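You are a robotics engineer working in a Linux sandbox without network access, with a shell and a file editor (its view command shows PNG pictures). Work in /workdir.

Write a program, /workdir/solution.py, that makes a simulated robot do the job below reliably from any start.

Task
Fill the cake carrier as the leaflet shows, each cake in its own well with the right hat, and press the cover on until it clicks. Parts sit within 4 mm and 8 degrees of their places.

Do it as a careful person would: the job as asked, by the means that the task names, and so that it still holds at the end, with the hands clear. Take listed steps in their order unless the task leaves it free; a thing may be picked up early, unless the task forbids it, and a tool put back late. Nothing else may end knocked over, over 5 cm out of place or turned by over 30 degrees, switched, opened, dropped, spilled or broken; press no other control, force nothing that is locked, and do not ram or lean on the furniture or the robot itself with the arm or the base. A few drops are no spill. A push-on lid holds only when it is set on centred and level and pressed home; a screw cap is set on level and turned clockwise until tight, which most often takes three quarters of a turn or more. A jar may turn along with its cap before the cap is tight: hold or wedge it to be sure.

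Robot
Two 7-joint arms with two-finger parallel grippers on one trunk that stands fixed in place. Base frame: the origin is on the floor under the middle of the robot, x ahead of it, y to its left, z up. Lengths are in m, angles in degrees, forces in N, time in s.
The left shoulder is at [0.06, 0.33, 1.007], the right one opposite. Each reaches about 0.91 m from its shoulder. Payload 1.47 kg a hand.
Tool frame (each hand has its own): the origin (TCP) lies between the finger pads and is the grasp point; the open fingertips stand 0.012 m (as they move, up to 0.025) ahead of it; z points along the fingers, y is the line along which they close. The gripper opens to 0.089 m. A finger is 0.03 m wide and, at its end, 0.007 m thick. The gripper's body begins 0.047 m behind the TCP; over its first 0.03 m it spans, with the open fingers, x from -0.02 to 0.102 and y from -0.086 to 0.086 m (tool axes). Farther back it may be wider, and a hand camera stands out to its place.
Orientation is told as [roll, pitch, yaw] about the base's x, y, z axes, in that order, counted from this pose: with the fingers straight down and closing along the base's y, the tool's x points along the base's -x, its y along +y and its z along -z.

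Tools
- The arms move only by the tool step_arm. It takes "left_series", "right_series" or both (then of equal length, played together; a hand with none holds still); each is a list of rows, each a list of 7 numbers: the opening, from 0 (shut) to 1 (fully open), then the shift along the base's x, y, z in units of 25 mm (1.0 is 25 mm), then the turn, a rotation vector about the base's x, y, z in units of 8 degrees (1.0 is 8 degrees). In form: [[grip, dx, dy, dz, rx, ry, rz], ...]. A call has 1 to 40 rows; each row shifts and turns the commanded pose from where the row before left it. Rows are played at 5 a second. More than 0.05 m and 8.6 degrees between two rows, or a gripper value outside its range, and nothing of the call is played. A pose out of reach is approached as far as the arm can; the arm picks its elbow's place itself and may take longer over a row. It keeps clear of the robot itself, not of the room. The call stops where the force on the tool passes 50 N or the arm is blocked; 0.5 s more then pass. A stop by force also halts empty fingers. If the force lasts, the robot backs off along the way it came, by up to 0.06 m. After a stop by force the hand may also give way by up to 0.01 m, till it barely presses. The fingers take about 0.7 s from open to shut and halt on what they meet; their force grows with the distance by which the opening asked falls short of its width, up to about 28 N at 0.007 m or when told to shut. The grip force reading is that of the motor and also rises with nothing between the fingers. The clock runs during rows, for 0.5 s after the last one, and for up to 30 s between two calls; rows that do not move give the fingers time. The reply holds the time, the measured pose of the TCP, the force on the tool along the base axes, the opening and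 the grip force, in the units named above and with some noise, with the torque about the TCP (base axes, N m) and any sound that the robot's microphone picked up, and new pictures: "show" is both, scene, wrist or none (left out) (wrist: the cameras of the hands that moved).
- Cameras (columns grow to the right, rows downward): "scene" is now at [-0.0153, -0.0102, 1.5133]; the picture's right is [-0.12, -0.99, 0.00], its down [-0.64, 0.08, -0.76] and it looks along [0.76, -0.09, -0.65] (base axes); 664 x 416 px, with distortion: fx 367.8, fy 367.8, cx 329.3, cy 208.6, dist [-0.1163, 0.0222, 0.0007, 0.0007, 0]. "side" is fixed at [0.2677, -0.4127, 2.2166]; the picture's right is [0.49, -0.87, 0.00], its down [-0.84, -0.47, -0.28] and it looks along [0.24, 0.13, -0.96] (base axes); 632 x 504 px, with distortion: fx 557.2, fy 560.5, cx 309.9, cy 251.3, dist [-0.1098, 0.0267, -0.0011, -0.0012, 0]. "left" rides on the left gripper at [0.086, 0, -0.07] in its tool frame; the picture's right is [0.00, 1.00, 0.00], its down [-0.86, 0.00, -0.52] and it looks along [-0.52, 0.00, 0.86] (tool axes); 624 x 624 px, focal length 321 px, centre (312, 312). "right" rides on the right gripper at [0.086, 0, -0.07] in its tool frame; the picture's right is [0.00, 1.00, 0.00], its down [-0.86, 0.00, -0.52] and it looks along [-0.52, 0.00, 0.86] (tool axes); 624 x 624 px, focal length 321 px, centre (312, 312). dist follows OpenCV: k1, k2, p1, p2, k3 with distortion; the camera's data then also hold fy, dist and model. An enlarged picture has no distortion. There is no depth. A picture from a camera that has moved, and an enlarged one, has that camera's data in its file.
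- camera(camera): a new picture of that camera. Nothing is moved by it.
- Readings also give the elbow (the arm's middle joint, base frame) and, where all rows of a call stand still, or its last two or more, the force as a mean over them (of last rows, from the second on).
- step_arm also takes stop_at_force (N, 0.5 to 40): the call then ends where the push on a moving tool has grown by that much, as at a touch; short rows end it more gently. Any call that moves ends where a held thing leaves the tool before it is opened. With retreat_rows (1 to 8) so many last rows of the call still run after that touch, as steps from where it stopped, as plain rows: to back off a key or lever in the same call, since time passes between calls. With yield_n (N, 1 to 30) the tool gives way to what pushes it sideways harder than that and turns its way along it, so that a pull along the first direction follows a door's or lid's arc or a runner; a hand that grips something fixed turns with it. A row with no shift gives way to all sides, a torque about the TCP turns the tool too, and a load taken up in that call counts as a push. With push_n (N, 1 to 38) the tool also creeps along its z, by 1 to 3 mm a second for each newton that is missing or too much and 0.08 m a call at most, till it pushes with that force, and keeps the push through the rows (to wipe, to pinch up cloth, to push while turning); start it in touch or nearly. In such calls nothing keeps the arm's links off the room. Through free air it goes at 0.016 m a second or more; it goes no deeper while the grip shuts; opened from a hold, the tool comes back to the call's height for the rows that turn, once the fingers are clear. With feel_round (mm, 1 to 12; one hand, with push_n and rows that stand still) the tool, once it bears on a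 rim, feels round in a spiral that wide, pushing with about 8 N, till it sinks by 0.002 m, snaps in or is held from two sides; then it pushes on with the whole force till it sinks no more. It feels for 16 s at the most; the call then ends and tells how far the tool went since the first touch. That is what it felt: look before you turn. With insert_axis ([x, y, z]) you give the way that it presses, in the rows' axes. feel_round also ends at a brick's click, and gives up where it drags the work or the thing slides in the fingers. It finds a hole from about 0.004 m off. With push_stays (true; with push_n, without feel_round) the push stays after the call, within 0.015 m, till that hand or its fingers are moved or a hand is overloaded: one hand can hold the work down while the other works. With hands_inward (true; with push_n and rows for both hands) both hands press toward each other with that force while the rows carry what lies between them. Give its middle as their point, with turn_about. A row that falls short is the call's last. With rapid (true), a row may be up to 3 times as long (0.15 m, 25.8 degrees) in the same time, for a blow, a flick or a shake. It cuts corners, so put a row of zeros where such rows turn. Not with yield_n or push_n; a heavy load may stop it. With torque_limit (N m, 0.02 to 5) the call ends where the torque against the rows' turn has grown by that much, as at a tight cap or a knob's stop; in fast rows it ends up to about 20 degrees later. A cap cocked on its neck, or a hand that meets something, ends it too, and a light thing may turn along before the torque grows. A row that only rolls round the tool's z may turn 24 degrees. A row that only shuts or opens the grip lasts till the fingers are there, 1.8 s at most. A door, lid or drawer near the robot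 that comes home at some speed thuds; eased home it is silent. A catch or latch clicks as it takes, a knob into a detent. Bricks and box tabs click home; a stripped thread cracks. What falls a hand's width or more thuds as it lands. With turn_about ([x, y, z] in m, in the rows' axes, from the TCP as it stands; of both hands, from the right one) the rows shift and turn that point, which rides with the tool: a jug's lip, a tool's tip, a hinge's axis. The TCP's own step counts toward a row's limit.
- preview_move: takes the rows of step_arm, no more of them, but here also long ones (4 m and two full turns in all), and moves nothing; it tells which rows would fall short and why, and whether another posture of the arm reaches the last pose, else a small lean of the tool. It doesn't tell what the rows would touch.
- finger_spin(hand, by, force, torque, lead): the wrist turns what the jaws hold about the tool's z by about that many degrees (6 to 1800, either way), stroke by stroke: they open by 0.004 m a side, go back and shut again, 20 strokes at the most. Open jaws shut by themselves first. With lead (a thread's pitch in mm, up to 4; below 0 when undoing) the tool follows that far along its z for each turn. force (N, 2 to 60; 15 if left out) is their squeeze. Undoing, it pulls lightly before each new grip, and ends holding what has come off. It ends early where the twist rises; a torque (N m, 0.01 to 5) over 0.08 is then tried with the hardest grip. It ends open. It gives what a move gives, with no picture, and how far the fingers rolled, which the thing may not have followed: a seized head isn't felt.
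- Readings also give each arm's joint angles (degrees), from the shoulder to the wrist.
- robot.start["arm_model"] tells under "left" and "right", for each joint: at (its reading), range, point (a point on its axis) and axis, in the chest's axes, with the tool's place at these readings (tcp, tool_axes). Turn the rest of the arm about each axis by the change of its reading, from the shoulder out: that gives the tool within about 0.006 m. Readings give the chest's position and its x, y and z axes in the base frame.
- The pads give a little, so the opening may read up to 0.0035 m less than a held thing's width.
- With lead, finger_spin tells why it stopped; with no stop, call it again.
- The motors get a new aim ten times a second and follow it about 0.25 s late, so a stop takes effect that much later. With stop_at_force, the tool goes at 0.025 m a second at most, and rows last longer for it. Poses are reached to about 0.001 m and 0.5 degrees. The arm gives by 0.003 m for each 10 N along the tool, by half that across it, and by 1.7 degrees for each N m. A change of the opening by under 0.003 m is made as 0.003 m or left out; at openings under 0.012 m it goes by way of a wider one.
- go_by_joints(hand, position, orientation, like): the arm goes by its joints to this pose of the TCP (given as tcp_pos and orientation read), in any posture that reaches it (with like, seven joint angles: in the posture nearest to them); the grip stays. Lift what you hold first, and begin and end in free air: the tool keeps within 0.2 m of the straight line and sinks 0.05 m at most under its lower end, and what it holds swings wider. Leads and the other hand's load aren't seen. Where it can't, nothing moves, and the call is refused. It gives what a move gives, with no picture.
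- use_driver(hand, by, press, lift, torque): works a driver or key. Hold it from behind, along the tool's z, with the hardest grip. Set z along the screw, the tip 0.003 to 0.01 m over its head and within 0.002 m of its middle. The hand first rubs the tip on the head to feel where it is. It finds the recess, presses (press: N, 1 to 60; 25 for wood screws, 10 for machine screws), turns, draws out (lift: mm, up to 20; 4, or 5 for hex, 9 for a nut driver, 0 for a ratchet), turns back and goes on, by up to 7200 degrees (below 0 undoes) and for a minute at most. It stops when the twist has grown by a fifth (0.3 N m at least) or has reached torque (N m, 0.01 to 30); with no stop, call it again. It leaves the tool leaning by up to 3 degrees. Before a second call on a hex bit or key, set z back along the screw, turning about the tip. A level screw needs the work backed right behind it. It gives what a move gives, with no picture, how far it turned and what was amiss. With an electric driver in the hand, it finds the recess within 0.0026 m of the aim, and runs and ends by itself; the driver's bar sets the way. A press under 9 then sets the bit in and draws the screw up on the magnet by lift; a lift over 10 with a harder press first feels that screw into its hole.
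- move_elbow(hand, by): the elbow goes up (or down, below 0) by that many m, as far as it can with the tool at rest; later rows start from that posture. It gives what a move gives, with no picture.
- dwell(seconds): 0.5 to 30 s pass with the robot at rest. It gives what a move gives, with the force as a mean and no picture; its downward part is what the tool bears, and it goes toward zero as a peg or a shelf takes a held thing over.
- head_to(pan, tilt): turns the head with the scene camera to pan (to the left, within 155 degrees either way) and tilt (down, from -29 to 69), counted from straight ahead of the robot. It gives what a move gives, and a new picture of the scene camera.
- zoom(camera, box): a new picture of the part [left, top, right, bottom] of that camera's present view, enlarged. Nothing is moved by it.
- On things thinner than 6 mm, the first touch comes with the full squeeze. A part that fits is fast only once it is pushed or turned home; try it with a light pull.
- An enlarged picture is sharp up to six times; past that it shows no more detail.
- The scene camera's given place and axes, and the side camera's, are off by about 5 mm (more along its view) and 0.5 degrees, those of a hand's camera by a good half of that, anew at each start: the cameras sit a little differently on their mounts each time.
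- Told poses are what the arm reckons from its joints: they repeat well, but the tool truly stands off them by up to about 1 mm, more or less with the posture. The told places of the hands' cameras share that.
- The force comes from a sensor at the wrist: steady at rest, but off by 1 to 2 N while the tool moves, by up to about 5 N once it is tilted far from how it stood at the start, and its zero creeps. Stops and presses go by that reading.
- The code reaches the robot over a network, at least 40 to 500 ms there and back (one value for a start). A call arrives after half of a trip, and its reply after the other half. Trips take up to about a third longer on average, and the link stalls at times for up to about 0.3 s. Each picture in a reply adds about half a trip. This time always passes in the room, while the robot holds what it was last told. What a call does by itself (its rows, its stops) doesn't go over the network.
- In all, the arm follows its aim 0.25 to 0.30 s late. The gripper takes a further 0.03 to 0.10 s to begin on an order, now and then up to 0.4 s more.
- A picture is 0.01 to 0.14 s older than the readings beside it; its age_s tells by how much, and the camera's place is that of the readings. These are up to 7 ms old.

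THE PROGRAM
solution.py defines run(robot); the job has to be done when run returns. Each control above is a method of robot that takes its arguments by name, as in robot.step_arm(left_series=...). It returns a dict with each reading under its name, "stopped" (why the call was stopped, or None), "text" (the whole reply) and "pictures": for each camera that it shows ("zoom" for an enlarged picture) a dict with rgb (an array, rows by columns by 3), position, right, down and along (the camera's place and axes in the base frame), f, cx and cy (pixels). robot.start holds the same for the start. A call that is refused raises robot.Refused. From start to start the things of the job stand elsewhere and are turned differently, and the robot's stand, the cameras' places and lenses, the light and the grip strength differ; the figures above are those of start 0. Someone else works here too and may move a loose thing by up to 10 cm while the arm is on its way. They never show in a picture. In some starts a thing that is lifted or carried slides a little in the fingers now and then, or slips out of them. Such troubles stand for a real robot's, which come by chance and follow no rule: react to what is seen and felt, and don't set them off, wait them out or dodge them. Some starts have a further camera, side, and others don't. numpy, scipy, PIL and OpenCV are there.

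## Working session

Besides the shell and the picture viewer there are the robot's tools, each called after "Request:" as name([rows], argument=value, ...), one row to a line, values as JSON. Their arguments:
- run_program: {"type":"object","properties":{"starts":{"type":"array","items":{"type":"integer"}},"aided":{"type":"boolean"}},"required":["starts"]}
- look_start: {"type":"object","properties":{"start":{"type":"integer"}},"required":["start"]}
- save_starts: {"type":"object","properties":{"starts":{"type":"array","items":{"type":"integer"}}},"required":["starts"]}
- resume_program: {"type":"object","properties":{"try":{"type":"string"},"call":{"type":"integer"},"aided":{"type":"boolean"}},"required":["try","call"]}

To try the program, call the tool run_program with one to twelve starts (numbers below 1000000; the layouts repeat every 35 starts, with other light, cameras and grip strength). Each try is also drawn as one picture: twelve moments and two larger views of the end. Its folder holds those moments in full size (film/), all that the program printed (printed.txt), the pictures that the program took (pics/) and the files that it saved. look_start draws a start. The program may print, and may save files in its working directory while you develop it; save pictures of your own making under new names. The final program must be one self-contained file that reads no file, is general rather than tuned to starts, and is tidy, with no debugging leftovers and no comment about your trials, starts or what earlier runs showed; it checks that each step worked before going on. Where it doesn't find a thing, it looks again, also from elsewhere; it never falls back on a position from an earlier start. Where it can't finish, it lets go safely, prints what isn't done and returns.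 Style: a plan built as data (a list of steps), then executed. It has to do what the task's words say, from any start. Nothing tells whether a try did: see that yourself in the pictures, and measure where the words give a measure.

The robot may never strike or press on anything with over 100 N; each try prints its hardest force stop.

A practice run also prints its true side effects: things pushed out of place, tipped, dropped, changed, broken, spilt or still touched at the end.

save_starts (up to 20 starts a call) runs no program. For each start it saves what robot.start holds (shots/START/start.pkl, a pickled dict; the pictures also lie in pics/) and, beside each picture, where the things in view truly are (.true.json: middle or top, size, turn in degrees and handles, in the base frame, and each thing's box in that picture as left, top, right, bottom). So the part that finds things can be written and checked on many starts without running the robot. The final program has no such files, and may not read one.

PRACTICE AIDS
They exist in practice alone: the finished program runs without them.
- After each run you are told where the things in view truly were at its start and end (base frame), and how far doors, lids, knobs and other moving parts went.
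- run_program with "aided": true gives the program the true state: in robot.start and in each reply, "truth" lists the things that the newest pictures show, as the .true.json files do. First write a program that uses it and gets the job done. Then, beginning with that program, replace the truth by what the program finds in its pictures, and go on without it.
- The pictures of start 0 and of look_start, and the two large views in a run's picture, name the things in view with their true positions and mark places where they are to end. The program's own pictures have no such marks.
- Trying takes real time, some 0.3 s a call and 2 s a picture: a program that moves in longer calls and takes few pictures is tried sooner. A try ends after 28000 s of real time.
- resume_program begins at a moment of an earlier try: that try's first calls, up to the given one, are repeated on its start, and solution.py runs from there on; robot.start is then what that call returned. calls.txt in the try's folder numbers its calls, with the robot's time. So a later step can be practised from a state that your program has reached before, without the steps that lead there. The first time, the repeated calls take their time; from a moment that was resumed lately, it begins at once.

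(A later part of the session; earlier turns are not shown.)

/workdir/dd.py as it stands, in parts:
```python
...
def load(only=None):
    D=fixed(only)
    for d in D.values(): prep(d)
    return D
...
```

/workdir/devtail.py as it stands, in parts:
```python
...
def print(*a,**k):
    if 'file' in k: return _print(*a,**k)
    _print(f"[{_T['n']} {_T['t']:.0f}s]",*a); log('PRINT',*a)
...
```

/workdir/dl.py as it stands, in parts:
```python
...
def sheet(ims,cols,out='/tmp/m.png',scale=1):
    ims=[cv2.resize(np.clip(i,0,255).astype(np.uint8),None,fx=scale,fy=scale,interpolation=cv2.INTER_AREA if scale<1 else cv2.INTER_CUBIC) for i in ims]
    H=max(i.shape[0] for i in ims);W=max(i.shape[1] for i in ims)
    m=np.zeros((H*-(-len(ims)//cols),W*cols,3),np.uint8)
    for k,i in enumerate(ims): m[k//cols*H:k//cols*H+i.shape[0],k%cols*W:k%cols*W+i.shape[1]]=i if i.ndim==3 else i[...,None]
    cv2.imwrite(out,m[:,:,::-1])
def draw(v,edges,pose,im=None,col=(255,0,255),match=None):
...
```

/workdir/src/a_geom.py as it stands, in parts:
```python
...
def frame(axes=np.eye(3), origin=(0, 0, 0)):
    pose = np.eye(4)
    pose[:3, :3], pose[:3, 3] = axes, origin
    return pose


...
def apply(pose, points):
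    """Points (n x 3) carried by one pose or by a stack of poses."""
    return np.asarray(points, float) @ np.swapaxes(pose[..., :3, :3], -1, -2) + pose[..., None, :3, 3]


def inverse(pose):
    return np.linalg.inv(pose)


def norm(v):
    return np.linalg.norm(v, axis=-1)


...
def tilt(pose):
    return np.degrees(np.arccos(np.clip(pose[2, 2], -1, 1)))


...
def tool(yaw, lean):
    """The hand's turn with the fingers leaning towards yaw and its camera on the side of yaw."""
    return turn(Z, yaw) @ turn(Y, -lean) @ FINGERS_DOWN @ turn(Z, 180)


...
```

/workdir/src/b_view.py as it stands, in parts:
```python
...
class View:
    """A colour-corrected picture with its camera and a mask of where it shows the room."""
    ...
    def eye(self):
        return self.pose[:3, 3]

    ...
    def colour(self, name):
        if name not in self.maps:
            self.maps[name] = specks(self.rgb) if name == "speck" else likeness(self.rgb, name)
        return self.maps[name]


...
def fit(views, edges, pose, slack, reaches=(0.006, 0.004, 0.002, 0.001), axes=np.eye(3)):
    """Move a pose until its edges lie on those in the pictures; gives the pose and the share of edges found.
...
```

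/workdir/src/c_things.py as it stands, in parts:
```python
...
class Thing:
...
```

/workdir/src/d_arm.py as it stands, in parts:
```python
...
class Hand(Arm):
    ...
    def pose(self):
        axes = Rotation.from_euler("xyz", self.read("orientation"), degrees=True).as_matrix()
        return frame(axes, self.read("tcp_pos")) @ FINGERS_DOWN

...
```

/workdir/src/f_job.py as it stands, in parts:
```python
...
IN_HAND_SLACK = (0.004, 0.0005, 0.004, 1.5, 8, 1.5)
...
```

```bash
cd /workdir; ls runs/018_start4 runs/018_start4/v | head -20; head -75 runs/018_start4/log.txt | cut -c1-200
```

```text
runs/018_start4:
calls.txt
film
film.png
log.txt
pics
printed.txt
solution.py
st
v

runs/018_start4/v:
0015_sees_base.jpg
0015_sees_base.pkl
0018_closer_red_velvet_cake.jpg
0018_closer_red_velvet_cake.pkl
0022_closer_blue_hat.jpg
0022_closer_blue_hat.pkl
0025_closer_blue_hat.jpg
0025_closer_blue_hat.pkl
[0 0s] SURVEY
[0 0s] table [0.432 0.002 0.74 ] 0.8848087
[9 17s]   calib left [ 1.1 -2.  -3.5] [1.1461 1.084  1.0299]
[9 17s]   calib right [0.3 1.6 0.8] [1.0045 1.0031 0.9429]
[9 17s]   guesses  base [([0.543, -0.065, 0.751], 0.86)]
[9 17s]   found base q0.86 at [ 0.659 -0.07   0.751] tilt 0 err [0.5 0.8 0. ] ttilt 0 dyaw 0.5
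[9 17s]   guesses  leaflet [([0.996, 0.061, 0.872], 0.78)]
[9 17s]   found leaflet q0.78 at [0.917 0.064 0.74 ] tilt 1
[9 17s]   guesses  cover [([0.786, -0.352, 0.796], 0.8)]
[9 17s]   found cover q0.80 at [ 0.786 -0.352  0.811] tilt 0 err [ 1.5  0.8 -0.1] ttilt 0 dyaw -0.3
[9 17s]   guesses  block [([0.558, -0.324, 0.752], 0.5)]
[9 17s]   found block q0.50 at [ 0.558 -0.324  0.752] tilt 0
[12 24s] recipe [('lemon', 'blue'), ('chocolate', 'pink'), ('red velvet', 'green'), ('red velvet', 'green'), ('chocolate', 'pink'), ('lemon', 'blue')]
[12 24s] REVIEW
[15 28s]   sees True base q1.00 at [ 0.659 -0.07   0.751] tilt 0 err [-0.3  1.  -0. ] ttilt 0 dyaw 0.4
[15 28s]   guesses  insert [([0.773, 0.299, 0.748], 0.92)]
[15 28s]   found insert q0.92 at [0.773 0.299 0.761] tilt 0 err [-0.8  1.1 -0. ] ttilt 0 dyaw 0.2
[15 28s]   guesses chocolate cake [([0.618, 0.394, 0.769], 0.91), ([0.608, 0.206, 0.77], 0.93), ([0.482, 0.375, 0.769], 0.45), ([0.82, 0.232, 0.768], 0.31), ([0.797, 0.374, 0.766], 0.3)]
[15 28s]   found chocolate cake q0.91 at [0.618 0.394 0.767] tilt 3 err [-0.2  1.7  0.4] ttilt 0
[15 28s]   found chocolate cake q0.93 at [0.607 0.206 0.768] tilt 2 err [0.5 0.9 1.4] ttilt 0
[15 28s]   guesses lemon cake [([0.628, 0.291, 0.768], 1.0), ([0.525, 0.294, 0.768], 0.97), ([0.557, 0.262, 0.769], 0.07), ([0.555, 0.322, 0.769], 0.07), ([0.596, 0.26, 0.769], 0.06)]
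[15 28s]   found lemon cake q1.00 at [0.628 0.291 0.766] tilt 1 err [-0.2  0.1 -0.5] ttilt 0
[15 28s]   found lemon cake q0.97 at [0.525 0.294 0.766] tilt 2 err [-0.9  0.1 -0.5] ttilt 0
[15 28s]   guesses red velvet cake [([0.513, 0.163, 0.769], 0.72), ([0.482, 0.376, 0.768], 0.59), ([0.503, 0.38, 0.765], 0.1), ([0.519, 0.357, 0.769], 0.1), ([0.52, 0.391, 0.769], 0.1)]
[18 35s]   closer red velvet cake [0.482 0.376 0.768] ['red velvet cake q0.99 at [0.483 0.376 0.765] tilt 7 err [-0.2  0.9 -0.8] ttilt 8']
[18 35s]   found red velvet cake q0.72 at [0.513 0.163 0.767] tilt 3 err [ 0.1  0.9 -0.3] ttilt 0
[18 35s]   found red velvet cake q0.99 at [0.483 0.376 0.765] tilt 7 err [-0.2  0.9 -0.8] ttilt 8
[18 35s]   guesses blue hat [([0.498, -0.26, 0.753], 0.68), ([0.498, -0.361, 0.753], 0.66), ([0.478, -0.376, 0.753], 0.33), ([0.469, -0.262, 0.753], 0.29), ([0.468, -0.358, 0.753], 0.29)]
[22 45s]   closer blue hat [ 0.498 -0.26   0.753] ['blue hat q0.91 at [ 0.486 -0.26   0.751] tilt 103 err [0.4 1.1 0.7] ttilt 103']
[25 50s]   closer blue hat [ 0.498 -0.361  0.753] ['blue hat q0.90 at [ 0.486 -0.362  0.751] tilt 103 err [ 0.1 -0.3  0.6] ttilt 103']
[25 50s]   found blue hat q0.91 at [ 0.486 -0.26   0.751] tilt 103 err [0.4 1.1 0.7] ttilt 103
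[25 50s]   found blue hat q0.90 at [ 0.486 -0.362  0.751] tilt 103 err [ 0.1 -0.3  0.6] ttilt 103
[25 50s]   guesses pink hat [([0.478, -0.115, 0.753], 0.81), ([0.756, 0.073, 0.753], 0.56), ([0.459, -0.1, 0.753], 0.44), ([0.48, -0.09, 0.753], 0.38), ([0.776, 0.059, 0.753], 0.33)]
[28 56s]   closer pink hat [ 0.478 -0.115  0.753] ['pink hat q0.92 at [ 0.472 -0.106  0.751] tilt 102 err [0.2 0.6 0.7] ttilt 103']
[31 60s]   closer pink hat [0.756 0.073 0.753] ['pink hat q0.83 at [0.766 0.072 0.751] tilt 103 err [0.8 0.3 0.6] ttilt 103']
[31 60s]   found pink hat q0.92 at [ 0.472 -0.106  0.751] tilt 102 err [0.2 0.6 0.7] ttilt 103
[31 60s]   found pink hat q0.83 at [0.766 0.072 0.751] tilt 103 err [0.8 0.3 0.6] ttilt 103
[31 60s]   guesses green hat [([0.498, -0.17, 0.753], 0.84), ([0.489, -0.038, 0.753], 0.78), ([0.509, -0.135, 0.753], 0.32), ([0.487, -0.147, 0.753], 0.3), ([0.495, -0.015, 0.757], 0.28)]
[34 67s]   closer green hat [ 0.498 -0.17   0.753] ['green hat q0.86 at [ 0.497 -0.159  0.751] tilt 103 err [0.3 0.9 0.6] ttilt 103']
[37 70s]   closer green hat [ 0.489 -0.038  0.753] ['green hat q0.87 at [ 0.49  -0.027  0.751] tilt 103 err [-0.   1.2 -0.5] ttilt 104']
[37 70s]   found green hat q0.86 at [ 0.497 -0.159  0.751] tilt 103 err [0.3 0.9 0.6] ttilt 103
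[37 70s]   found green hat q0.87 at [ 0.49  -0.027  0.751] tilt 103 err [-0.   1.2 -0.5] ttilt 104
[37 70s] DO insert
[37 70s]   transfer insert [0.773 0.299 0.748] 0.3 left lean 25 w0.06 cost 0.1 tool-tilt 25 
[42 78s]   sees True insert q0.97 at [0.774 0.299 0.761] tilt 0 err [ 0.1  0.9 -0.3] ttilt 0 dyaw 0.2
[45 88s]   lower short 0.5 xy [-0.4  0.1] ang 0.4 F [ 0.   0.4 -0.4] w 0.08
[47 92s]   route left 2
[51 98s]   hold True insert q0.95 at [ 0.659 -0.07   0.843] tilt 1 err [ 0.2 -0.4 -1.5] ttilt 0 dyaw 0.2 shift [-0.5 -0.   1.5] [-0.   0.   0.4] w 0.06 27.8
[53 99s]   sees True base q1.00 at [ 0.66  -0.069  0.751] tilt 0 err [ 0.8  1.5 -0. ] ttilt 0 dyaw 0.4
[56 108s]   lower short 0.7 xy [0.2 0.2] ang 0.1 F [ 0.3  0.4 -0.9] w 0.06
[60 113s]   sees True insert q0.96 at [ 0.659 -0.07   0.765] tilt 0 err [-0.  -0.5 -0.2] ttilt 0 dyaw -0.5
[60 113s] DO chocolate cake
[60 113s]   transfer chocolate cake [0.618 0.394 0.769] 0.9 left lean 25 w0.046 cost 0.5 tool-tilt 23 
[60 113s]   transfer chocolate cake [0.608 0.206 0.77 ] 0.6 right lean 25 w0.046 cost 0.3 tool-tilt 25 
[60 113s]   transfer chocolate cake [0.608 0.206 0.77 ] 0.6 right lean 25 w0.046 cost 0.3 tool-tilt 25 
[67 128s]   sees True chocolate cake q0.91 at [0.607 0.205 0.768] tilt 1 err [0.  0.1 0.6] ttilt 0
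[70 137s]   lower short -0.1 xy [-0.2  0.4] ang 0.1 F [-0.1 -0.3  0.5] w 0.0659
[75 144s]   hold False chocolate cake q0.91 at [ 0.732 -0.112  0.847] tilt 0 err [-0.6  0.2  1.5] ttilt 1 shift [0. 0. 0.] [ 0.  0. -0.] w 0.046 2.6
[75 144s] PRINT the chocolate cake is not to be seen in the fingers
[75 144s] LET GO
[78 146s]   hold False chocolate cake q0.91 at [0.607 0.205 0.848] tilt 1 err [0.5 0.3 1.9] ttilt 0 shift [0. 0. 0.] [ 0.  0. -0.] w 0.046 2.5
[81 155s]   lower short 0.9 xy [0.2 0.6] ang 0.1 F [-0.3 -0.1  1.6] w 0.046
[86 166s] SURVEY
[95 181s]   guesses  base [([0.776, -0.074, 0.751], 0.91)]
[95 181s]   found base q0.91 at [ 0.659 -0.069  0.751] tilt 0 err [0.5 1.3 0. ] ttilt 0 dyaw 0.5
[95 181s]   guesses  leaflet [([0.995, 0.061, 0.872], 0.8)]
[95 181s]   found leaflet q0.80 at [0.918 0.065 0.74 ] tilt 0
[95 181s]   guesses  cover [([0.785, -0.352, 0.796], 0.8)]
[95 181s]   found cover q0.80 at [ 0.785 -0.352  0.811] tilt 0 err [ 1.5  1.2 -0.1] ttilt 0 dyaw -0.2
[95 181s]   guesses  block [([0.557, -0.324, 0.752], 0.57)]
[95 181s]   found block q0.57 at [ 0.557 -0.324  0.752] tilt 0
[95 181s] REVIEW
[98 188s]   sees True base q1.00 at [ 0.659 -0.069  0.751] tilt 0 err [0.1 1.2 0. ] ttilt 0 dyaw 0.5
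[98 188s]   sees True insert q0.99 at [ 0.659 -0.068  0.765] tilt 0 err [-0.   0.5 -0.1] ttilt 0 dyaw -0.5
[98 188s]   guesses chocolate cake [([0.618, 0.393, 0.768], 1.0), ([0.608, 0.207, 0.771], 0.84), ([0.482, 0.375, 0.769], 0.43), ([0.589, 0.36, 0.769], 0.1), ([0.617, 0.348, 0.769], 0.1)]
```

```bash
cd /workdir && grep -E "hold|PRINT|!" runs/018_start4/log.txt | cut -c1-200 | tail -42; cat mont.py; python mont.py /tmp/m.png 3 0.7 $(ls runs/018_start4/v/*hold*cake.jpg | sed -n '1p;3p;11p;13p;15p;16p')
```

```text
[135 258s]   hold False chocolate cake q0.92 at [ 0.734 -0.11   0.847] tilt 0 err [-0.5  2.1  2.2] ttilt 1 shift [0. 0. 0.] [ 0.  0. -0.] w 0.046 2.3
[135 258s] PRINT the chocolate cake is not to be seen in the fingers
[138 263s]   hold False chocolate cake q0.92 at [0.608 0.205 0.848] tilt 1 err [-0.3 -1.2  2.1] ttilt 1 shift [0. 0. 0.] [ 0.  0. -0.] w 0.046 2.3
[192 368s]   hold False chocolate cake q0.95 at [ 0.733 -0.112  0.847] tilt 0 err [ 0.1 -0.5  2. ] ttilt 2 shift [0. 0. 0.] [ 0.  0. -0.] w 0.0456 2.2
[192 368s] PRINT the chocolate cake is not to be seen in the fingers
[195 372s]   hold True chocolate cake q0.51 at [0.606 0.205 0.842] tilt 2 err [-1.4 -2.2 -4.3] ttilt 4 shift [-4.6  0.1  4.6] [0.4 2.1 0.3] w 0.0456 2.4
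[252 484s]   hold False chocolate cake q0.95 at [ 0.733 -0.113  0.847] tilt 0 err [ 0.2 -0.5 -0.4] ttilt 2 shift [0. 0. 0.] [ 0.  0. -0.] w 0.046 2.6
[252 484s] PRINT the chocolate cake is not to be seen in the fingers
[255 487s]   hold False chocolate cake q0.95 at [0.61  0.21  0.847] tilt 2 err [ 0.7 -0.7  1.2] ttilt 0 shift [0. 0. 0.] [ 0.  0. -0.] w 0.046 2.5
[305 584s]   ! step_arm stopped in row 3 (right hand): the held thing left the tool; the commanded pose is now the measured one [] [[-0.7, 0.1, -1.1], [-0.3, -1.2, 1.0]]
[309 591s]   hold False chocolate cake q0.93 at [ 0.733 -0.11   0.847] tilt 0 err [0.1 2.4 1.1] ttilt 1 shift [0. 0. 0.] [ 0.  0. -0.] w 0.0456 2.2
[309 591s] PRINT the chocolate cake is not to be seen in the fingers
[312 594s]   hold False chocolate cake q0.93 at [0.608 0.211 0.848] tilt 1 err [-0.5 -0.2  0.7] ttilt 0 shift [0. 0. 0.] [ 0.  0. -0.] w 0.0456 2.2
[366 697s]   hold True chocolate cake q0.51 at [ 0.732 -0.113  0.842] tilt 0 err [-1.2 -1.8 -2.7] ttilt 2 shift [-3.3  0.1  3.5] [ 0.1 -0.5  0.1] w 0.0456 2.5
[387 734s]   hold False lemon cake q0.88 at [ 0.737 -0.032  0.847] tilt 0 err [-0.4 -0.2  2.1] ttilt 2 shift [0. 0. 0.] [ 0.  0. -0.] w 0.046 2.3
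[387 734s] PRINT the lemon cake is not to be seen in the fingers
[390 737s]   hold False lemon cake q0.88 at [0.526 0.294 0.847] tilt 2 err [-0.  -0.1  0.9] ttilt 0 shift [0. 0. 0.] [ 0.  0. -0.] w 0.046 2.4
[419 789s] PRINT no red velvet cake is to be seen
[466 880s]   hold True chocolate cake q0.63 at [ 0.73  -0.118  0.839] tilt 3 err [-4.3 -5.6 -6.9] ttilt 2 shift [-8.  -0.   6.6] [-1.3 -2.1 -0.4] w 0.0456 2.2
[471 890s]   ! step_arm stopped in row 18 (right hand): the force on the tool changed by as much as was asked; the commanded pose now  [] [[-0.7, 0.7, -1.2], [-0.2, -0.7, -0.5]]
[474 893s]   hold True chocolate cake q0.60 at [ 0.731 -0.115  0.843] tilt 4 err [ -6.1  -8.9 -11.8] ttilt 7 shift [-5.3 -0.1  3. ] [0.2 3.6 0.1] w 0.046 2.0
[479 904s]   ! step_arm stopped in row 20 (right hand): the force on the tool changed by as much as was asked; the commanded pose now  [] [[-0.3, 0.7, -1.1], [-0.6, -0.6, -0.8]]
[482 908s]   hold True chocolate cake q0.57 at [ 0.733 -0.112  0.847] tilt 1 err [ -7.1 -10.  -11.2] ttilt 4 shift [-0.5 -0.  -0.6] [-0.3  0.7  0. ] w 0.0456 1.6
[487 918s]   ! step_arm stopped in row 20 (right hand): the force on the tool changed by as much as was asked; the commanded pose now  [] [[-0.3, 0.7, -1.1], [-0.6, -0.4, -0.5]]
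[490 921s]   hold True chocolate cake q0.58 at [ 0.733 -0.111  0.848] tilt 0 err [ -7.3 -10.3 -10.8] ttilt 3 shift [ 0.4  0.1 -1.2] [ 0.2 -0.5  0. ] w 0.0456 1.9
[495 931s]   ! step_arm stopped in row 21 (right hand): the force on the tool changed by as much as was asked; the commanded pose now  [] [[-0.4, 1.0, -1.0], [-0.5, -0.4, -0.5]]
[498 934s]   hold True chocolate cake q0.57 at [ 0.733 -0.112  0.847] tilt 1 err [ -7.  -10.3 -11. ] ttilt 3 shift [-0.1  0.  -0.6] [-0.1 -0.8  0. ] w 0.0456 2.4
[503 945s]   ! step_arm stopped in row 20 (right hand): the force on the tool changed by as much as was asked; the commanded pose now  [] [[-0.2, 0.9, -1.1], [-0.3, -0.5, -0.5]]
[504 947s] PRINT the chocolate cake does not go into its place
[507 950s]   hold True chocolate cake q0.61 at [ 0.735 -0.111  0.849] tilt 1 err [-11.4  -2.  -10.7] ttilt 4 shift [ 0.4 -0.  -1. ] [-0.4  0.1  0.1] w 0.0456 2.5
[565 1055s]   hold False chocolate cake q0.88 at [ 0.734 -0.111  0.847] tilt 0 err [-0.2 -0.4  1.6] ttilt 1 shift [0. 0. 0.] [ 0.  0. -0.] w 0.0456 2.7
[565 1055s] PRINT the chocolate cake is not to be seen in the fingers
[568 1058s]   hold True chocolate cake q0.51 at [ 0.738 -0.11   0.847] tilt 33 err [ 0.1  0.4 -5.2] ttilt 35 shift [-7.  -0.1  4.3] [ 0.   1.2 -0.1] w 0.0456 2.0
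[620 1155s]   hold False chocolate cake q0.88 at [ 0.734 -0.111  0.847] tilt 0 err [ 0.2 -0.5  0.6] ttilt 0 shift [0. 0. 0.] [ 0.  0. -0.] w 0.0456 2.3
[620 1155s] PRINT the chocolate cake is not to be seen in the fingers
[623 1158s]   hold True chocolate cake q0.56 at [ 0.739 -0.109  0.85 ] tilt 31 err [ 0.   0.1 -2.7] ttilt 32 shift [-3.1 -0.2  2.6] [-0.3 -1.3 -0.2] w 0.0456 1.9
[673 1253s] PRINT the chocolate cake is not where it was
[726 1346s]   hold True chocolate cake q0.50 at [ 0.734 -0.111  0.843] tilt 3 err [-1.3 -0.8 -3.1] ttilt 1 shift [-2.7 -0.   2.6] [ 0.1 -3.4  0.2] w 0.0456 2.3
[747 1383s]   hold False lemon cake q0.88 at [ 0.738 -0.032  0.847] tilt 0 err [ 0.3 -1.7  1.1] ttilt 1 shift [0. 0. 0.] [ 0.  0. -0.] w 0.046 2.6
[747 1383s] PRINT the lemon cake is not to be seen in the fingers
[750 1386s]   hold True lemon cake q0.50 at [0.525 0.292 0.844] tilt 2 err [-0.8 -1.6 -2.1] ttilt 0 shift [-3.1  0.5  2.7] [ 0.3 -1.  -0.1] w 0.046 2.3
[758 1403s] PRINT Not in place: lemon cake, red velvet cake, red velvet cake, lemon cake, chocolate cake, blue hat, pink hat, green hat, green hat, pink hat, blue hat, cover
import sys
from PIL import Image, ImageDraw
def mont(files,out,cols=2,scale=1.0,label=True):
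    ims=[Image.open(f).convert('RGB') for f in files]
    if scale!=1: ims=[i.resize((int(i.width*scale),int(i.height*scale)),Image.LANCZOS) for i in ims]
    W=max(i.width for i in ims);H=max(i.height for i in ims)
    rows=(len(ims)+cols-1)//cols
    m=Image.new('RGB',(W*cols,H*rows))
    for j,i in enumerate(ims):
        if label: ImageDraw.Draw(i).text((3,3),files[j].split('/')[-1],fill=(255,255,0))
        m.paste(i,((j%cols)*W,(j//cols)*H))
    m.save(out)
if __name__=='__main__':
    mont(sys.argv[4:],sys.argv[1],int(sys.argv[2]),float(sys.argv[3]))
```

View /tmp/m.png

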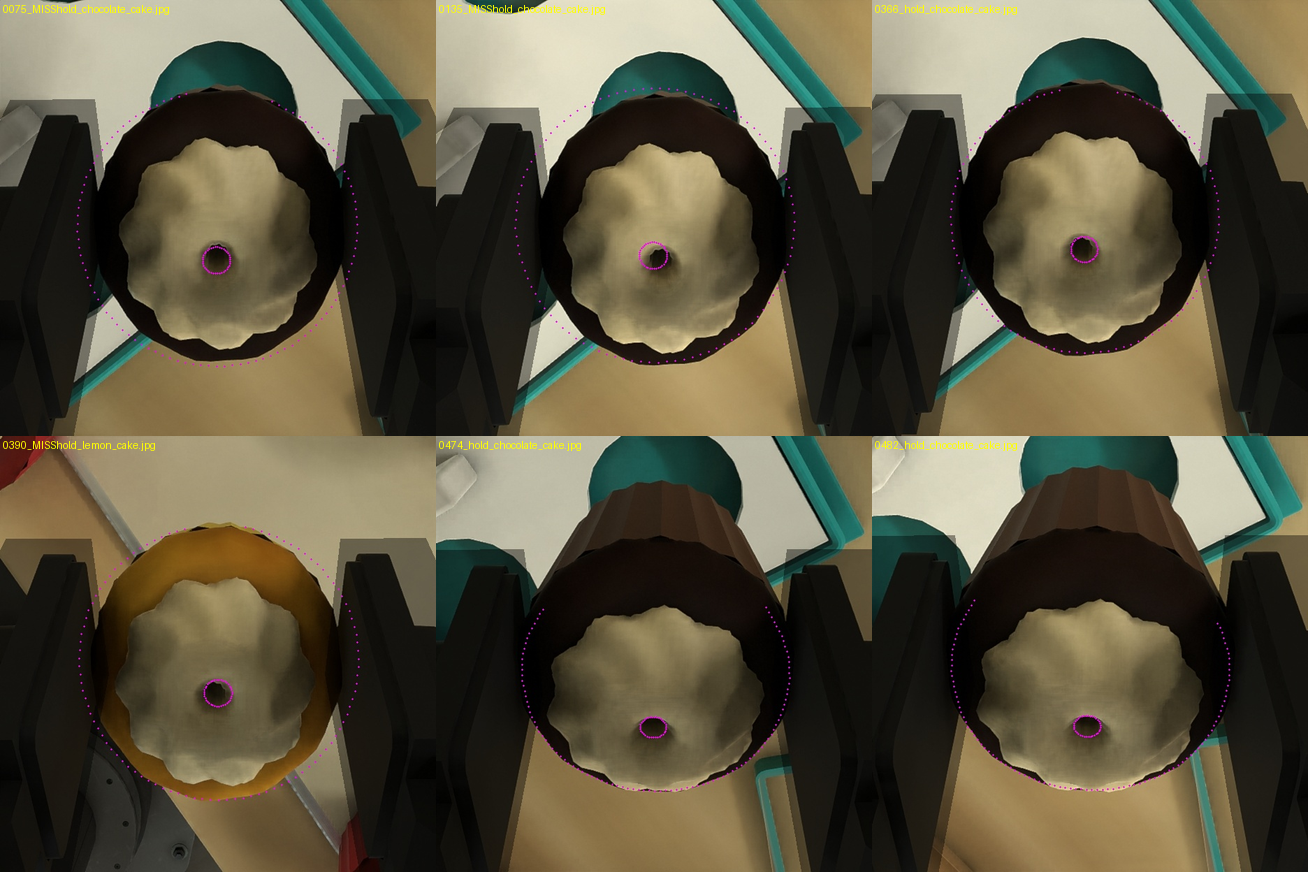

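```bash
cd /workdir && awk '/^\[(40[0-9]|41[0-9]|46[0-5]|45[5-9]|66[5-9]|67[0-3]|30[0-8]) /' runs/018_start4/log.txt | cut -c1-210; ls runs/018_start4/v/*MISS_*.jpg runs/018_start4/v/041*jpg
```

```text
[301 573s]   sees True chocolate cake q0.93 at [0.609 0.21  0.768] tilt 1 err [0.1 0.4 0.6] ttilt 0
[304 582s]   lower short -0.0 xy [-0.  -0.3] ang 0.2 F [-0.6 -0.8 -0.3] w 0.0659
[305 584s]   ! step_arm stopped in row 3 (right hand): the held thing left the tool; the commanded pose is now the measured one [] [[-0.7, 0.1, -1.1], [-0.3, -1.2, 1.0]]
[407 768s]   guesses  base [([0.777, -0.074, 0.751], 0.99)]
[407 768s]   found base q0.99 at [ 0.66  -0.069  0.751] tilt 0 err [1.1 0.9 0. ] ttilt 0 dyaw 0.7
[407 768s]   guesses  leaflet [([0.996, 0.061, 0.874], 0.7)]
[407 768s]   found leaflet q0.70 at [0.918 0.065 0.741] tilt 0
[407 768s]   guesses  cover [([0.787, -0.353, 0.796], 0.76)]
[407 768s]   found cover q0.76 at [ 0.787 -0.353  0.811] tilt 0 err [ 2.5  0.3 -0.1] ttilt 0 dyaw -0.2
[407 768s]   guesses  block [([0.557, -0.324, 0.752], 0.65)]
[407 768s]   found block q0.65 at [ 0.557 -0.324  0.752] tilt 0 err [ 0.5  0.  -0. ] ttilt 0 dyaw -0.1
[407 768s] REVIEW
[410 775s]   sees True base q1.00 at [ 0.659 -0.069  0.751] tilt 0 err [ 0.2  1.1 -0. ] ttilt 0 dyaw 0.5
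[410 775s]   sees True insert q0.98 at [ 0.659 -0.069  0.765] tilt 0 err [ 0.   0.4 -0.1] ttilt 0 dyaw -0.5
[410 775s]   sees False chocolate cake q0.00 at [ 0.733 -0.112  0.767] tilt 0 err [-0.8 -0.8 -0. ] ttilt 0
[410 775s]   guesses chocolate cake [([0.618, 0.392, 0.768], 1.0), ([0.735, -0.11, 0.77], 0.8), ([0.482, 0.375, 0.769], 0.43), ([0.589, 0.36, 0.769], 0.1), ([0.617, 0.348, 0.769], 0.1)]
[410 775s]   found chocolate cake q1.00 at [0.618 0.392 0.766] tilt 2 err [ 0.1  0.5 -1. ] ttilt 0
[410 775s]   found chocolate cake q0.80 at [ 0.735 -0.11   0.768] tilt 2 err [1.4 0.6 0.7] ttilt 0
[410 775s]   guesses lemon cake [([0.628, 0.291, 0.768], 1.0), ([0.525, 0.295, 0.768], 0.97), ([0.555, 0.261, 0.769], 0.09), ([0.555, 0.323, 0.769], 0.1), ([0.596, 0.26, 0.769], 0.09)]
[410 775s]   found lemon cake q1.00 at [0.628 0.291 0.766] tilt 1 err [-0.   0.2 -0.5] ttilt 0
[410 775s]   found lemon cake q0.97 at [0.525 0.295 0.766] tilt 2 err [-0.8  0.7 -0.7] ttilt 0
[410 775s]   guesses red velvet cake [([0.491, 0.371, 0.764], 0.61), ([0.519, 0.384, 0.765], 0.17), ([0.519, 0.357, 0.769], 0.1), ([0.552, 0.179, 0.769], 0.08)]
[413 783s]   closer red velvet cake [0.519 0.384 0.765] ['red velvet cake q0.21 at [0.483 0.373 0.772] tilt 63 err [-0.1 -1.6  5.7] ttilt 8']
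[416 786s]   closer red velvet cake [0.519 0.357 0.769] ['red velvet cake q0.25 at [0.484 0.371 0.768] tilt 76 err [ 0.6 -4.2  2.2] ttilt 8']
[419 789s]   closer red velvet cake [0.552 0.179 0.769] ['red velvet cake q0.32 at [0.512 0.162 0.768] tilt 72 err [-0.6  0.3  1.4] ttilt 0']
[419 789s]   found red velvet cake q0.61 at [0.49  0.372 0.764] tilt 83 err [ 6.8 -3.  -2.2] ttilt 8
[419 789s] PRINT no red velvet cake is to be seen
[419 789s] LET GO
[458 864s]   sees True chocolate cake q0.90 at [ 0.735 -0.111  0.768] tilt 2 err [0.6 0.3 0.6] ttilt 0
[461 873s]   lower short -0.0 xy [0.1 0.1] ang 0.2 F [-0.4 -1.  -0.1] w 0.0663
[665 1240s]   closer green hat [ 0.497 -0.171  0.753] ['green hat q0.86 at [ 0.497 -0.159  0.751] tilt 103 err [0.4 0.8 0.6] ttilt 103']
[668 1244s]   closer green hat [ 0.489 -0.039  0.753] ['green hat q0.87 at [ 0.49  -0.027  0.751] tilt 104 err [-0.   1.  -0.5] ttilt 104']
[668 1244s]   found green hat q0.86 at [ 0.497 -0.159  0.751] tilt 103 err [0.4 0.8 0.6] ttilt 103
[668 1244s]   found green hat q0.87 at [ 0.49  -0.027  0.751] tilt 104 err [-0.   1.  -0.5] ttilt 104
[668 1244s] DO chocolate cake
[668 1244s]   transfer chocolate cake [0.618 0.393 0.768] inf NONE 
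[668 1244s]   transfer chocolate cake [ 0.738 -0.108  0.772] 0.6 right lean 10 w0.046 cost 0.4 tool-tilt 4 
[668 1244s]   transfer chocolate cake [ 0.738 -0.108  0.772] 0.6 right lean 10 w0.046 cost 0.4 tool-tilt 4 
[673 1253s]   sees False chocolate cake q0.23 at [ 0.738 -0.108  0.77 ] tilt 8 err [-1.3  1.3 -4.2] ttilt 33
[673 1253s] PRINT the chocolate cake is not where it was
[673 1253s] LET GO
runs/018_start4/v/0410_MISS_chocolate_cake.jpg
runs/018_start4/v/0410_MISS_chocolate_cake.jpg
runs/018_start4/v/0410_sees_base.jpg
runs/018_start4/v/0410_sees_insert.jpg
runs/018_start4/v/0413_closer_red_velvet_cake.jpg
runs/018_start4/v/0416_closer_red_velvet_cake.jpg
runs/018_start4/v/0419_closer_red_velvet_cake.jpg
runs/018_start4/v/0673_MISS_chocolate_cake.jpg
```

```bash
cd /workdir && ls runs/018_start4/pics | sed -n '1,12p'; ls runs/018_start4/pics | wc -l; sed -n '396,412p' runs/018_start4/calls.txt; ls runs/018_start4/pics | grep png | sed -n '105,125p' | tr '\n' ' '; cat >> dd.py <<'E'
def lv(f):
    d=pickle.load(open(f,'rb')); v=View.__new__(View); v.rgb=d['rgb'].astype(np.float32); v.pose=d['pose']; v.tool=d['tool']; v.focal=d['focal']; v.centre=d['centre']; v.open=d['open'].astype(np.float32); v.dist=None; v.maps={}
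    return v,Thing(*d['thing']),d['truth']
E
cat > a.py <<'E'
from dd import *
ims=[]
for f in ['0018_closer_red_velvet_cake','0419_closer_red_velvet_cake']:
    v,t,T=lv(f'runs/018_start4/v/{f}.pkl'); ims+=[v.rgb,v.colour('red velvet')*255,v.colour('chocolate')*255]
sheet(ims,3,scale=.6)
E
python a.py
```

```text
000_left.json
000_left.png
000_right.json
000_right.png
000_scene.json
000_scene.png
000_side.json
000_side.png
002_right.json
002_right.png
005_left.json
005_left.png
408
396 751.6 s go_by_joints
397 753.2 s go_by_joints
398 755.0 s step_arm
399 755.9 s go_by_joints
400 756.8 s step_arm
401 758.5 s go_by_joints
402 759.5 s step_arm
403 761.4 s go_by_joints
404 762.3 s step_arm
405 765.1 s go_by_joints
406 766.6 s go_by_joints
407 767.5 s step_arm
408 774.1 s go_by_joints
409 775.0 s step_arm
410 775.1 s zoom
411 781.6 s go_by_joints
412 783.2 s step_arm
436_zoom.png 447_right.png 449_left.png 451_left.png 454_right.png 457_zoom.png 460_zoom.png 463_zoom.png 466_zoom.png 470_right.png 472_left.png 474_left.png 477_right.png 480_zoom.png 483_zoom.png 487_zoom.png 490_zoom.png 494_zoom.png 497_zoom.png 500_zoom.png 503_zoom.png 
```

View /tmp/m.png

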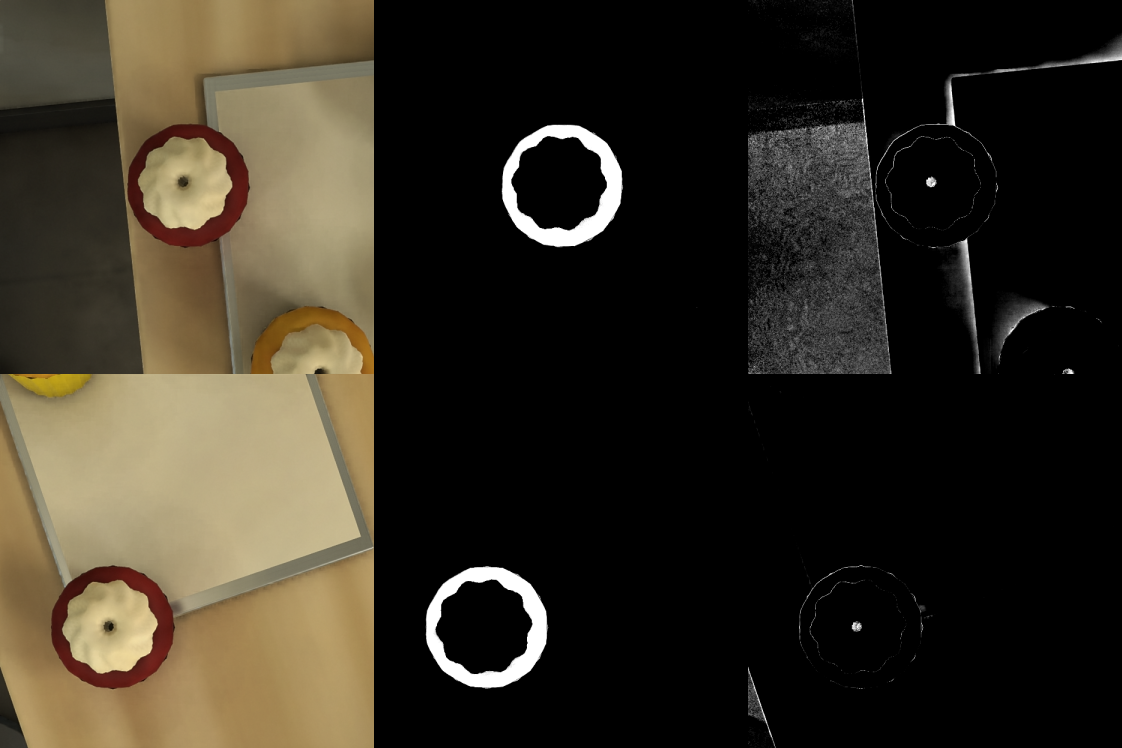

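```bash
cd /workdir && ls runs/018_start4/pics/{39,40}*.png; python mont.py /tmp/m.png 2 0.8 $(ls runs/018_start4/pics/{39[5-9],40[0-8]}_[lr]*.png)
```

```text
runs/018_start4/pics/392_zoom.png
runs/018_start4/pics/395_zoom.png
runs/018_start4/pics/399_zoom.png
runs/018_start4/pics/403_zoom.pngls: cannot access 'runs/018_start4/pics/39[5-9]_[lr]*.png': No such file or directory
ls: cannot access 'runs/018_start4/pics/40[0-8]_[lr]*.png': No such file or directory
Traceback (most recent call last):
  File "/workdir/mont.py", line 14, in <module>
    mont(sys.argv[4:],sys.argv[1],int(sys.argv[2]),float(sys.argv[3]))
    ~~~~^^^^^^^^^^^^^^^^^^^^^^^^^^^^^^^^^^^^^^^^^^^^^^^^^^^^^^^^^^^^^^
  File "/workdir/mont.py", line 6, in mont
    W=max(i.width for i in ims);H=max(i.height for i in ims)
ValueError: max() iterable argument is empty
```

View /tmp/m.png

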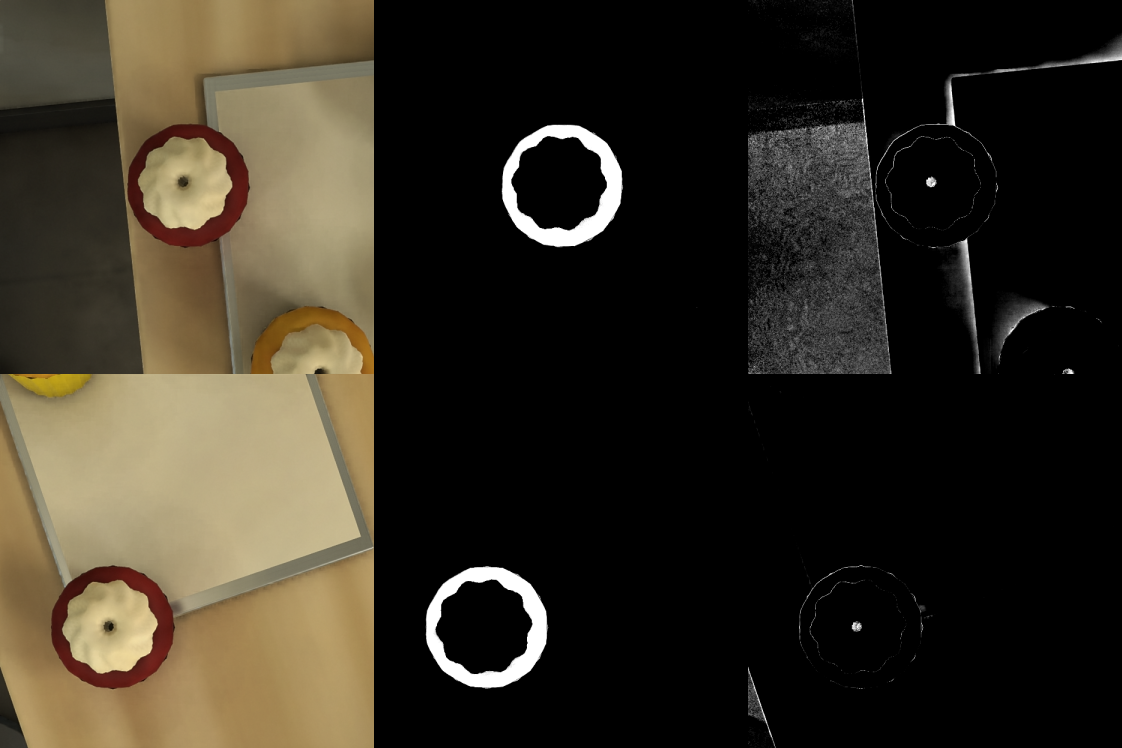

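```bash
cd /workdir && ls runs/018_start4/pics/*_[lr]*.png | sed -n '3,$p' | xargs -n4 | sed 's#runs/018_start4/pics/##g' | cat -n | head -8; python mont.py /tmp/m.png 2 0.8 $(ls runs/018_start4/pics/*_[lr]*.png | sed -n '27,30p')
```

```text
     1	002_right.png 005_left.png 007_left.png 011_right.png
     2	108_right.png 110_left.png 112_left.png 116_right.png
     3	177_right.png 179_left.png 181_left.png 185_right.png
     4	240_right.png 242_left.png 244_left.png 247_right.png
     5	304_right.png 306_left.png 308_left.png 312_right.png
     6	365_right.png 367_left.png 369_left.png 372_right.png
     7	447_right.png 449_left.png 451_left.png 454_right.png
     8	470_right.png 472_left.png 474_left.png 477_right.png
```

View /tmp/m.png

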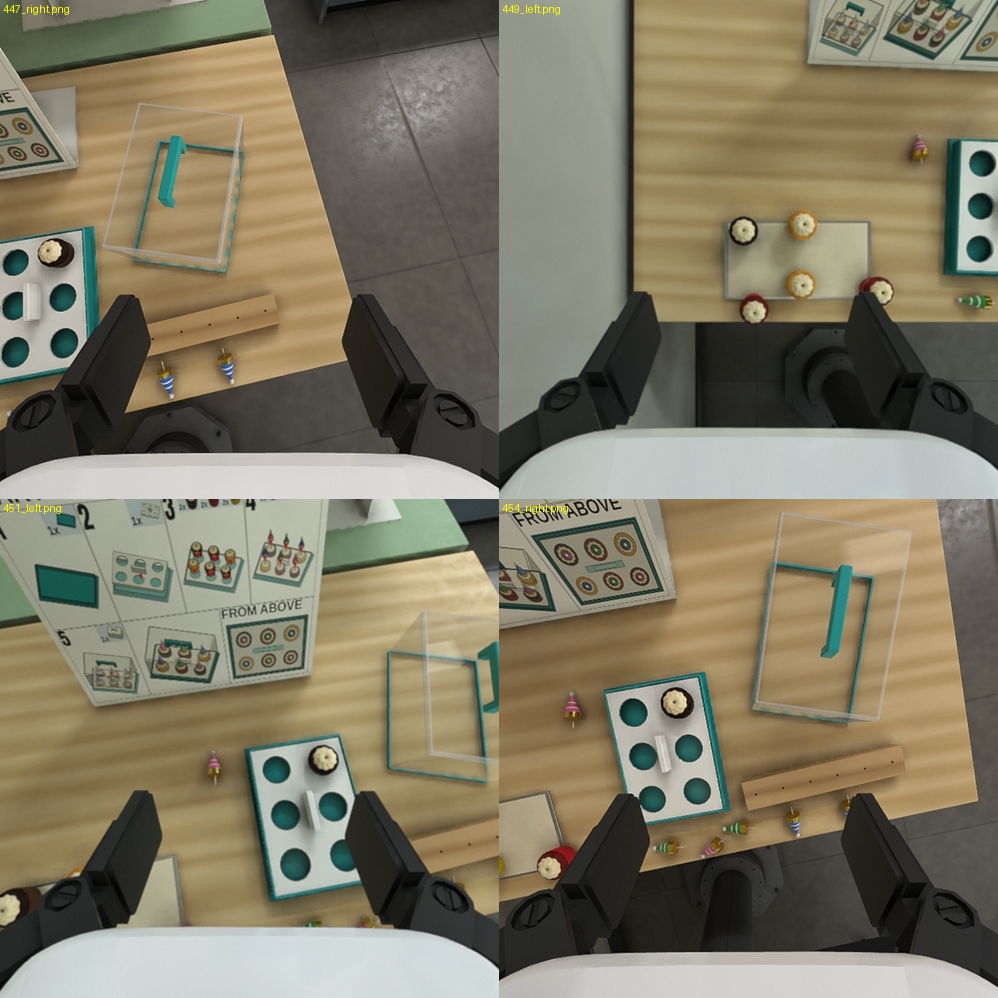

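```bash
cd /workdir && cat > a.py <<'E'
from dd import *
ims=[]
for f in sorted(glob.glob('runs/018_start4/v/*MISShold*cake.pkl')):
    v,t,T=lv(f); out=[]
    y=t.pose[:3,:3].T@v.tool[:3,1]
    for k in(.87,.89,.91):
        S=frame(np.eye(3)-(1-k)*np.outer(y,y)); p=t.pose@S
        for r in(.008,.003): p,q=fit([v],t.shape.edges,p,IN_HAND_SLACK,np.geomspace(r,.001,4),v.tool[:3,:3])
        if k==.89: ims.append(draw(v,t.shape.edges,p))
        p=p@inverse(S); c=apply(p,[[0,0,.023]])[0]; tt=min(T,key=lambda x:norm(c-x['centre']))
        out.append(f"q{q:.2f} {((c-tt['centre'])*1000).round(1)} t{tilt(p):.1f}/{tt['tilt']}")
    print(f[-32:-20],*out)
sheet(ims[:2]+ims[9:10],3,scale=.7)
E
python a.py
```

```text
0075_MISShol q0.75 [0.4 0.7 2. ] t1.7/1 q0.78 [0.  0.3 1. ] t1.6/1 q0.78 [-0.3 -0.1 -0.1] t1.3/1
0078_MISShol q0.66 [0.3 0.4 2.3] t1.7/0 q0.77 [0.1 0.2 1.6] t1.8/0 q0.75 [-0.2 -0.2  0.6] t2.2/0
0135_MISShol q0.77 [0.2 1.  3.3] t3.8/1 q0.76 [-0.3  0.4  1.6] t2.0/1 q0.79 [-0.7 -0.1  0.3] t1.4/1
0138_MISShol q0.68 [0.1 0.6 1.4] t1.6/1 q0.77 [-0.1  0.2  0.6] t2.0/1 q0.75 [-0.5 -0.1 -0.4] t2.2/1
0192_MISShol q0.67 [0.4 0.5 2.4] t1.4/2 q0.71 [0.1 0.1 1.3] t1.2/2 q0.76 [-0.2 -0.3  0.4] t1.2/2
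0252_MISShol q0.64 [0.8 1.1 2.3] t2.0/2 q0.72 [0.4 0.7 1.2] t1.8/2 q0.74 [0.1 0.3 0.1] t1.4/2
0255_MISShol q0.67 [0.8 0.2 2.6] t1.8/0 q0.76 [ 0.4 -0.1  1.7] t1.7/0 q0.77 [-0.  -0.5  0.6] t2.4/0
0309_MISShol q0.67 [0.8 1.4 3.5] t2.6/1 q0.71 [0.4 0.9 2.2] t1.9/1 q0.77 [0.1 0.5 1.2] t1.7/1
0312_MISShol q0.69 [0.8 0.6 2.9] t3.5/0 q0.72 [0.4 0.1 1.7] t3.3/0 q0.76 [ 0.2 -0.2  0.8] t3.0/0
4/v/0387_MIS q0.66 [0.7 0.8 2.6] t1.3/2 q0.73 [0.4 0.5 1.7] t1.1/2 q0.71 [-0.1  0.2  0.7] t0.9/2
4/v/0390_MIS q0.63 [-0.3  0.2  1.5] t2.7/0 q0.70 [-0.4  0.1  1.2] t2.7/0 q0.70 [-0.8 -0.5 -0.1] t2.8/0
0565_MISShol q0.63 [0.5 0.6 2.6] t0.8/1 q0.69 [0.1 0.2 1.4] t0.6/1 q0.74 [-0.2 -0.1  0.4] t0.6/1
0620_MISShol q0.69 [1.1 0.7 2.7] t1.8/0 q0.75 [0.7 0.3 1.6] t1.7/0 q0.73 [ 0.3 -0.1  0.4] t1.2/0
4/v/0747_MIS q0.67 [ 0.9 -0.   2.4] t1.3/1 q0.69 [ 0.5 -0.3  1.5] t1.3/1 q0.71 [ 0.1 -0.7  0.3] t1.2/1
```

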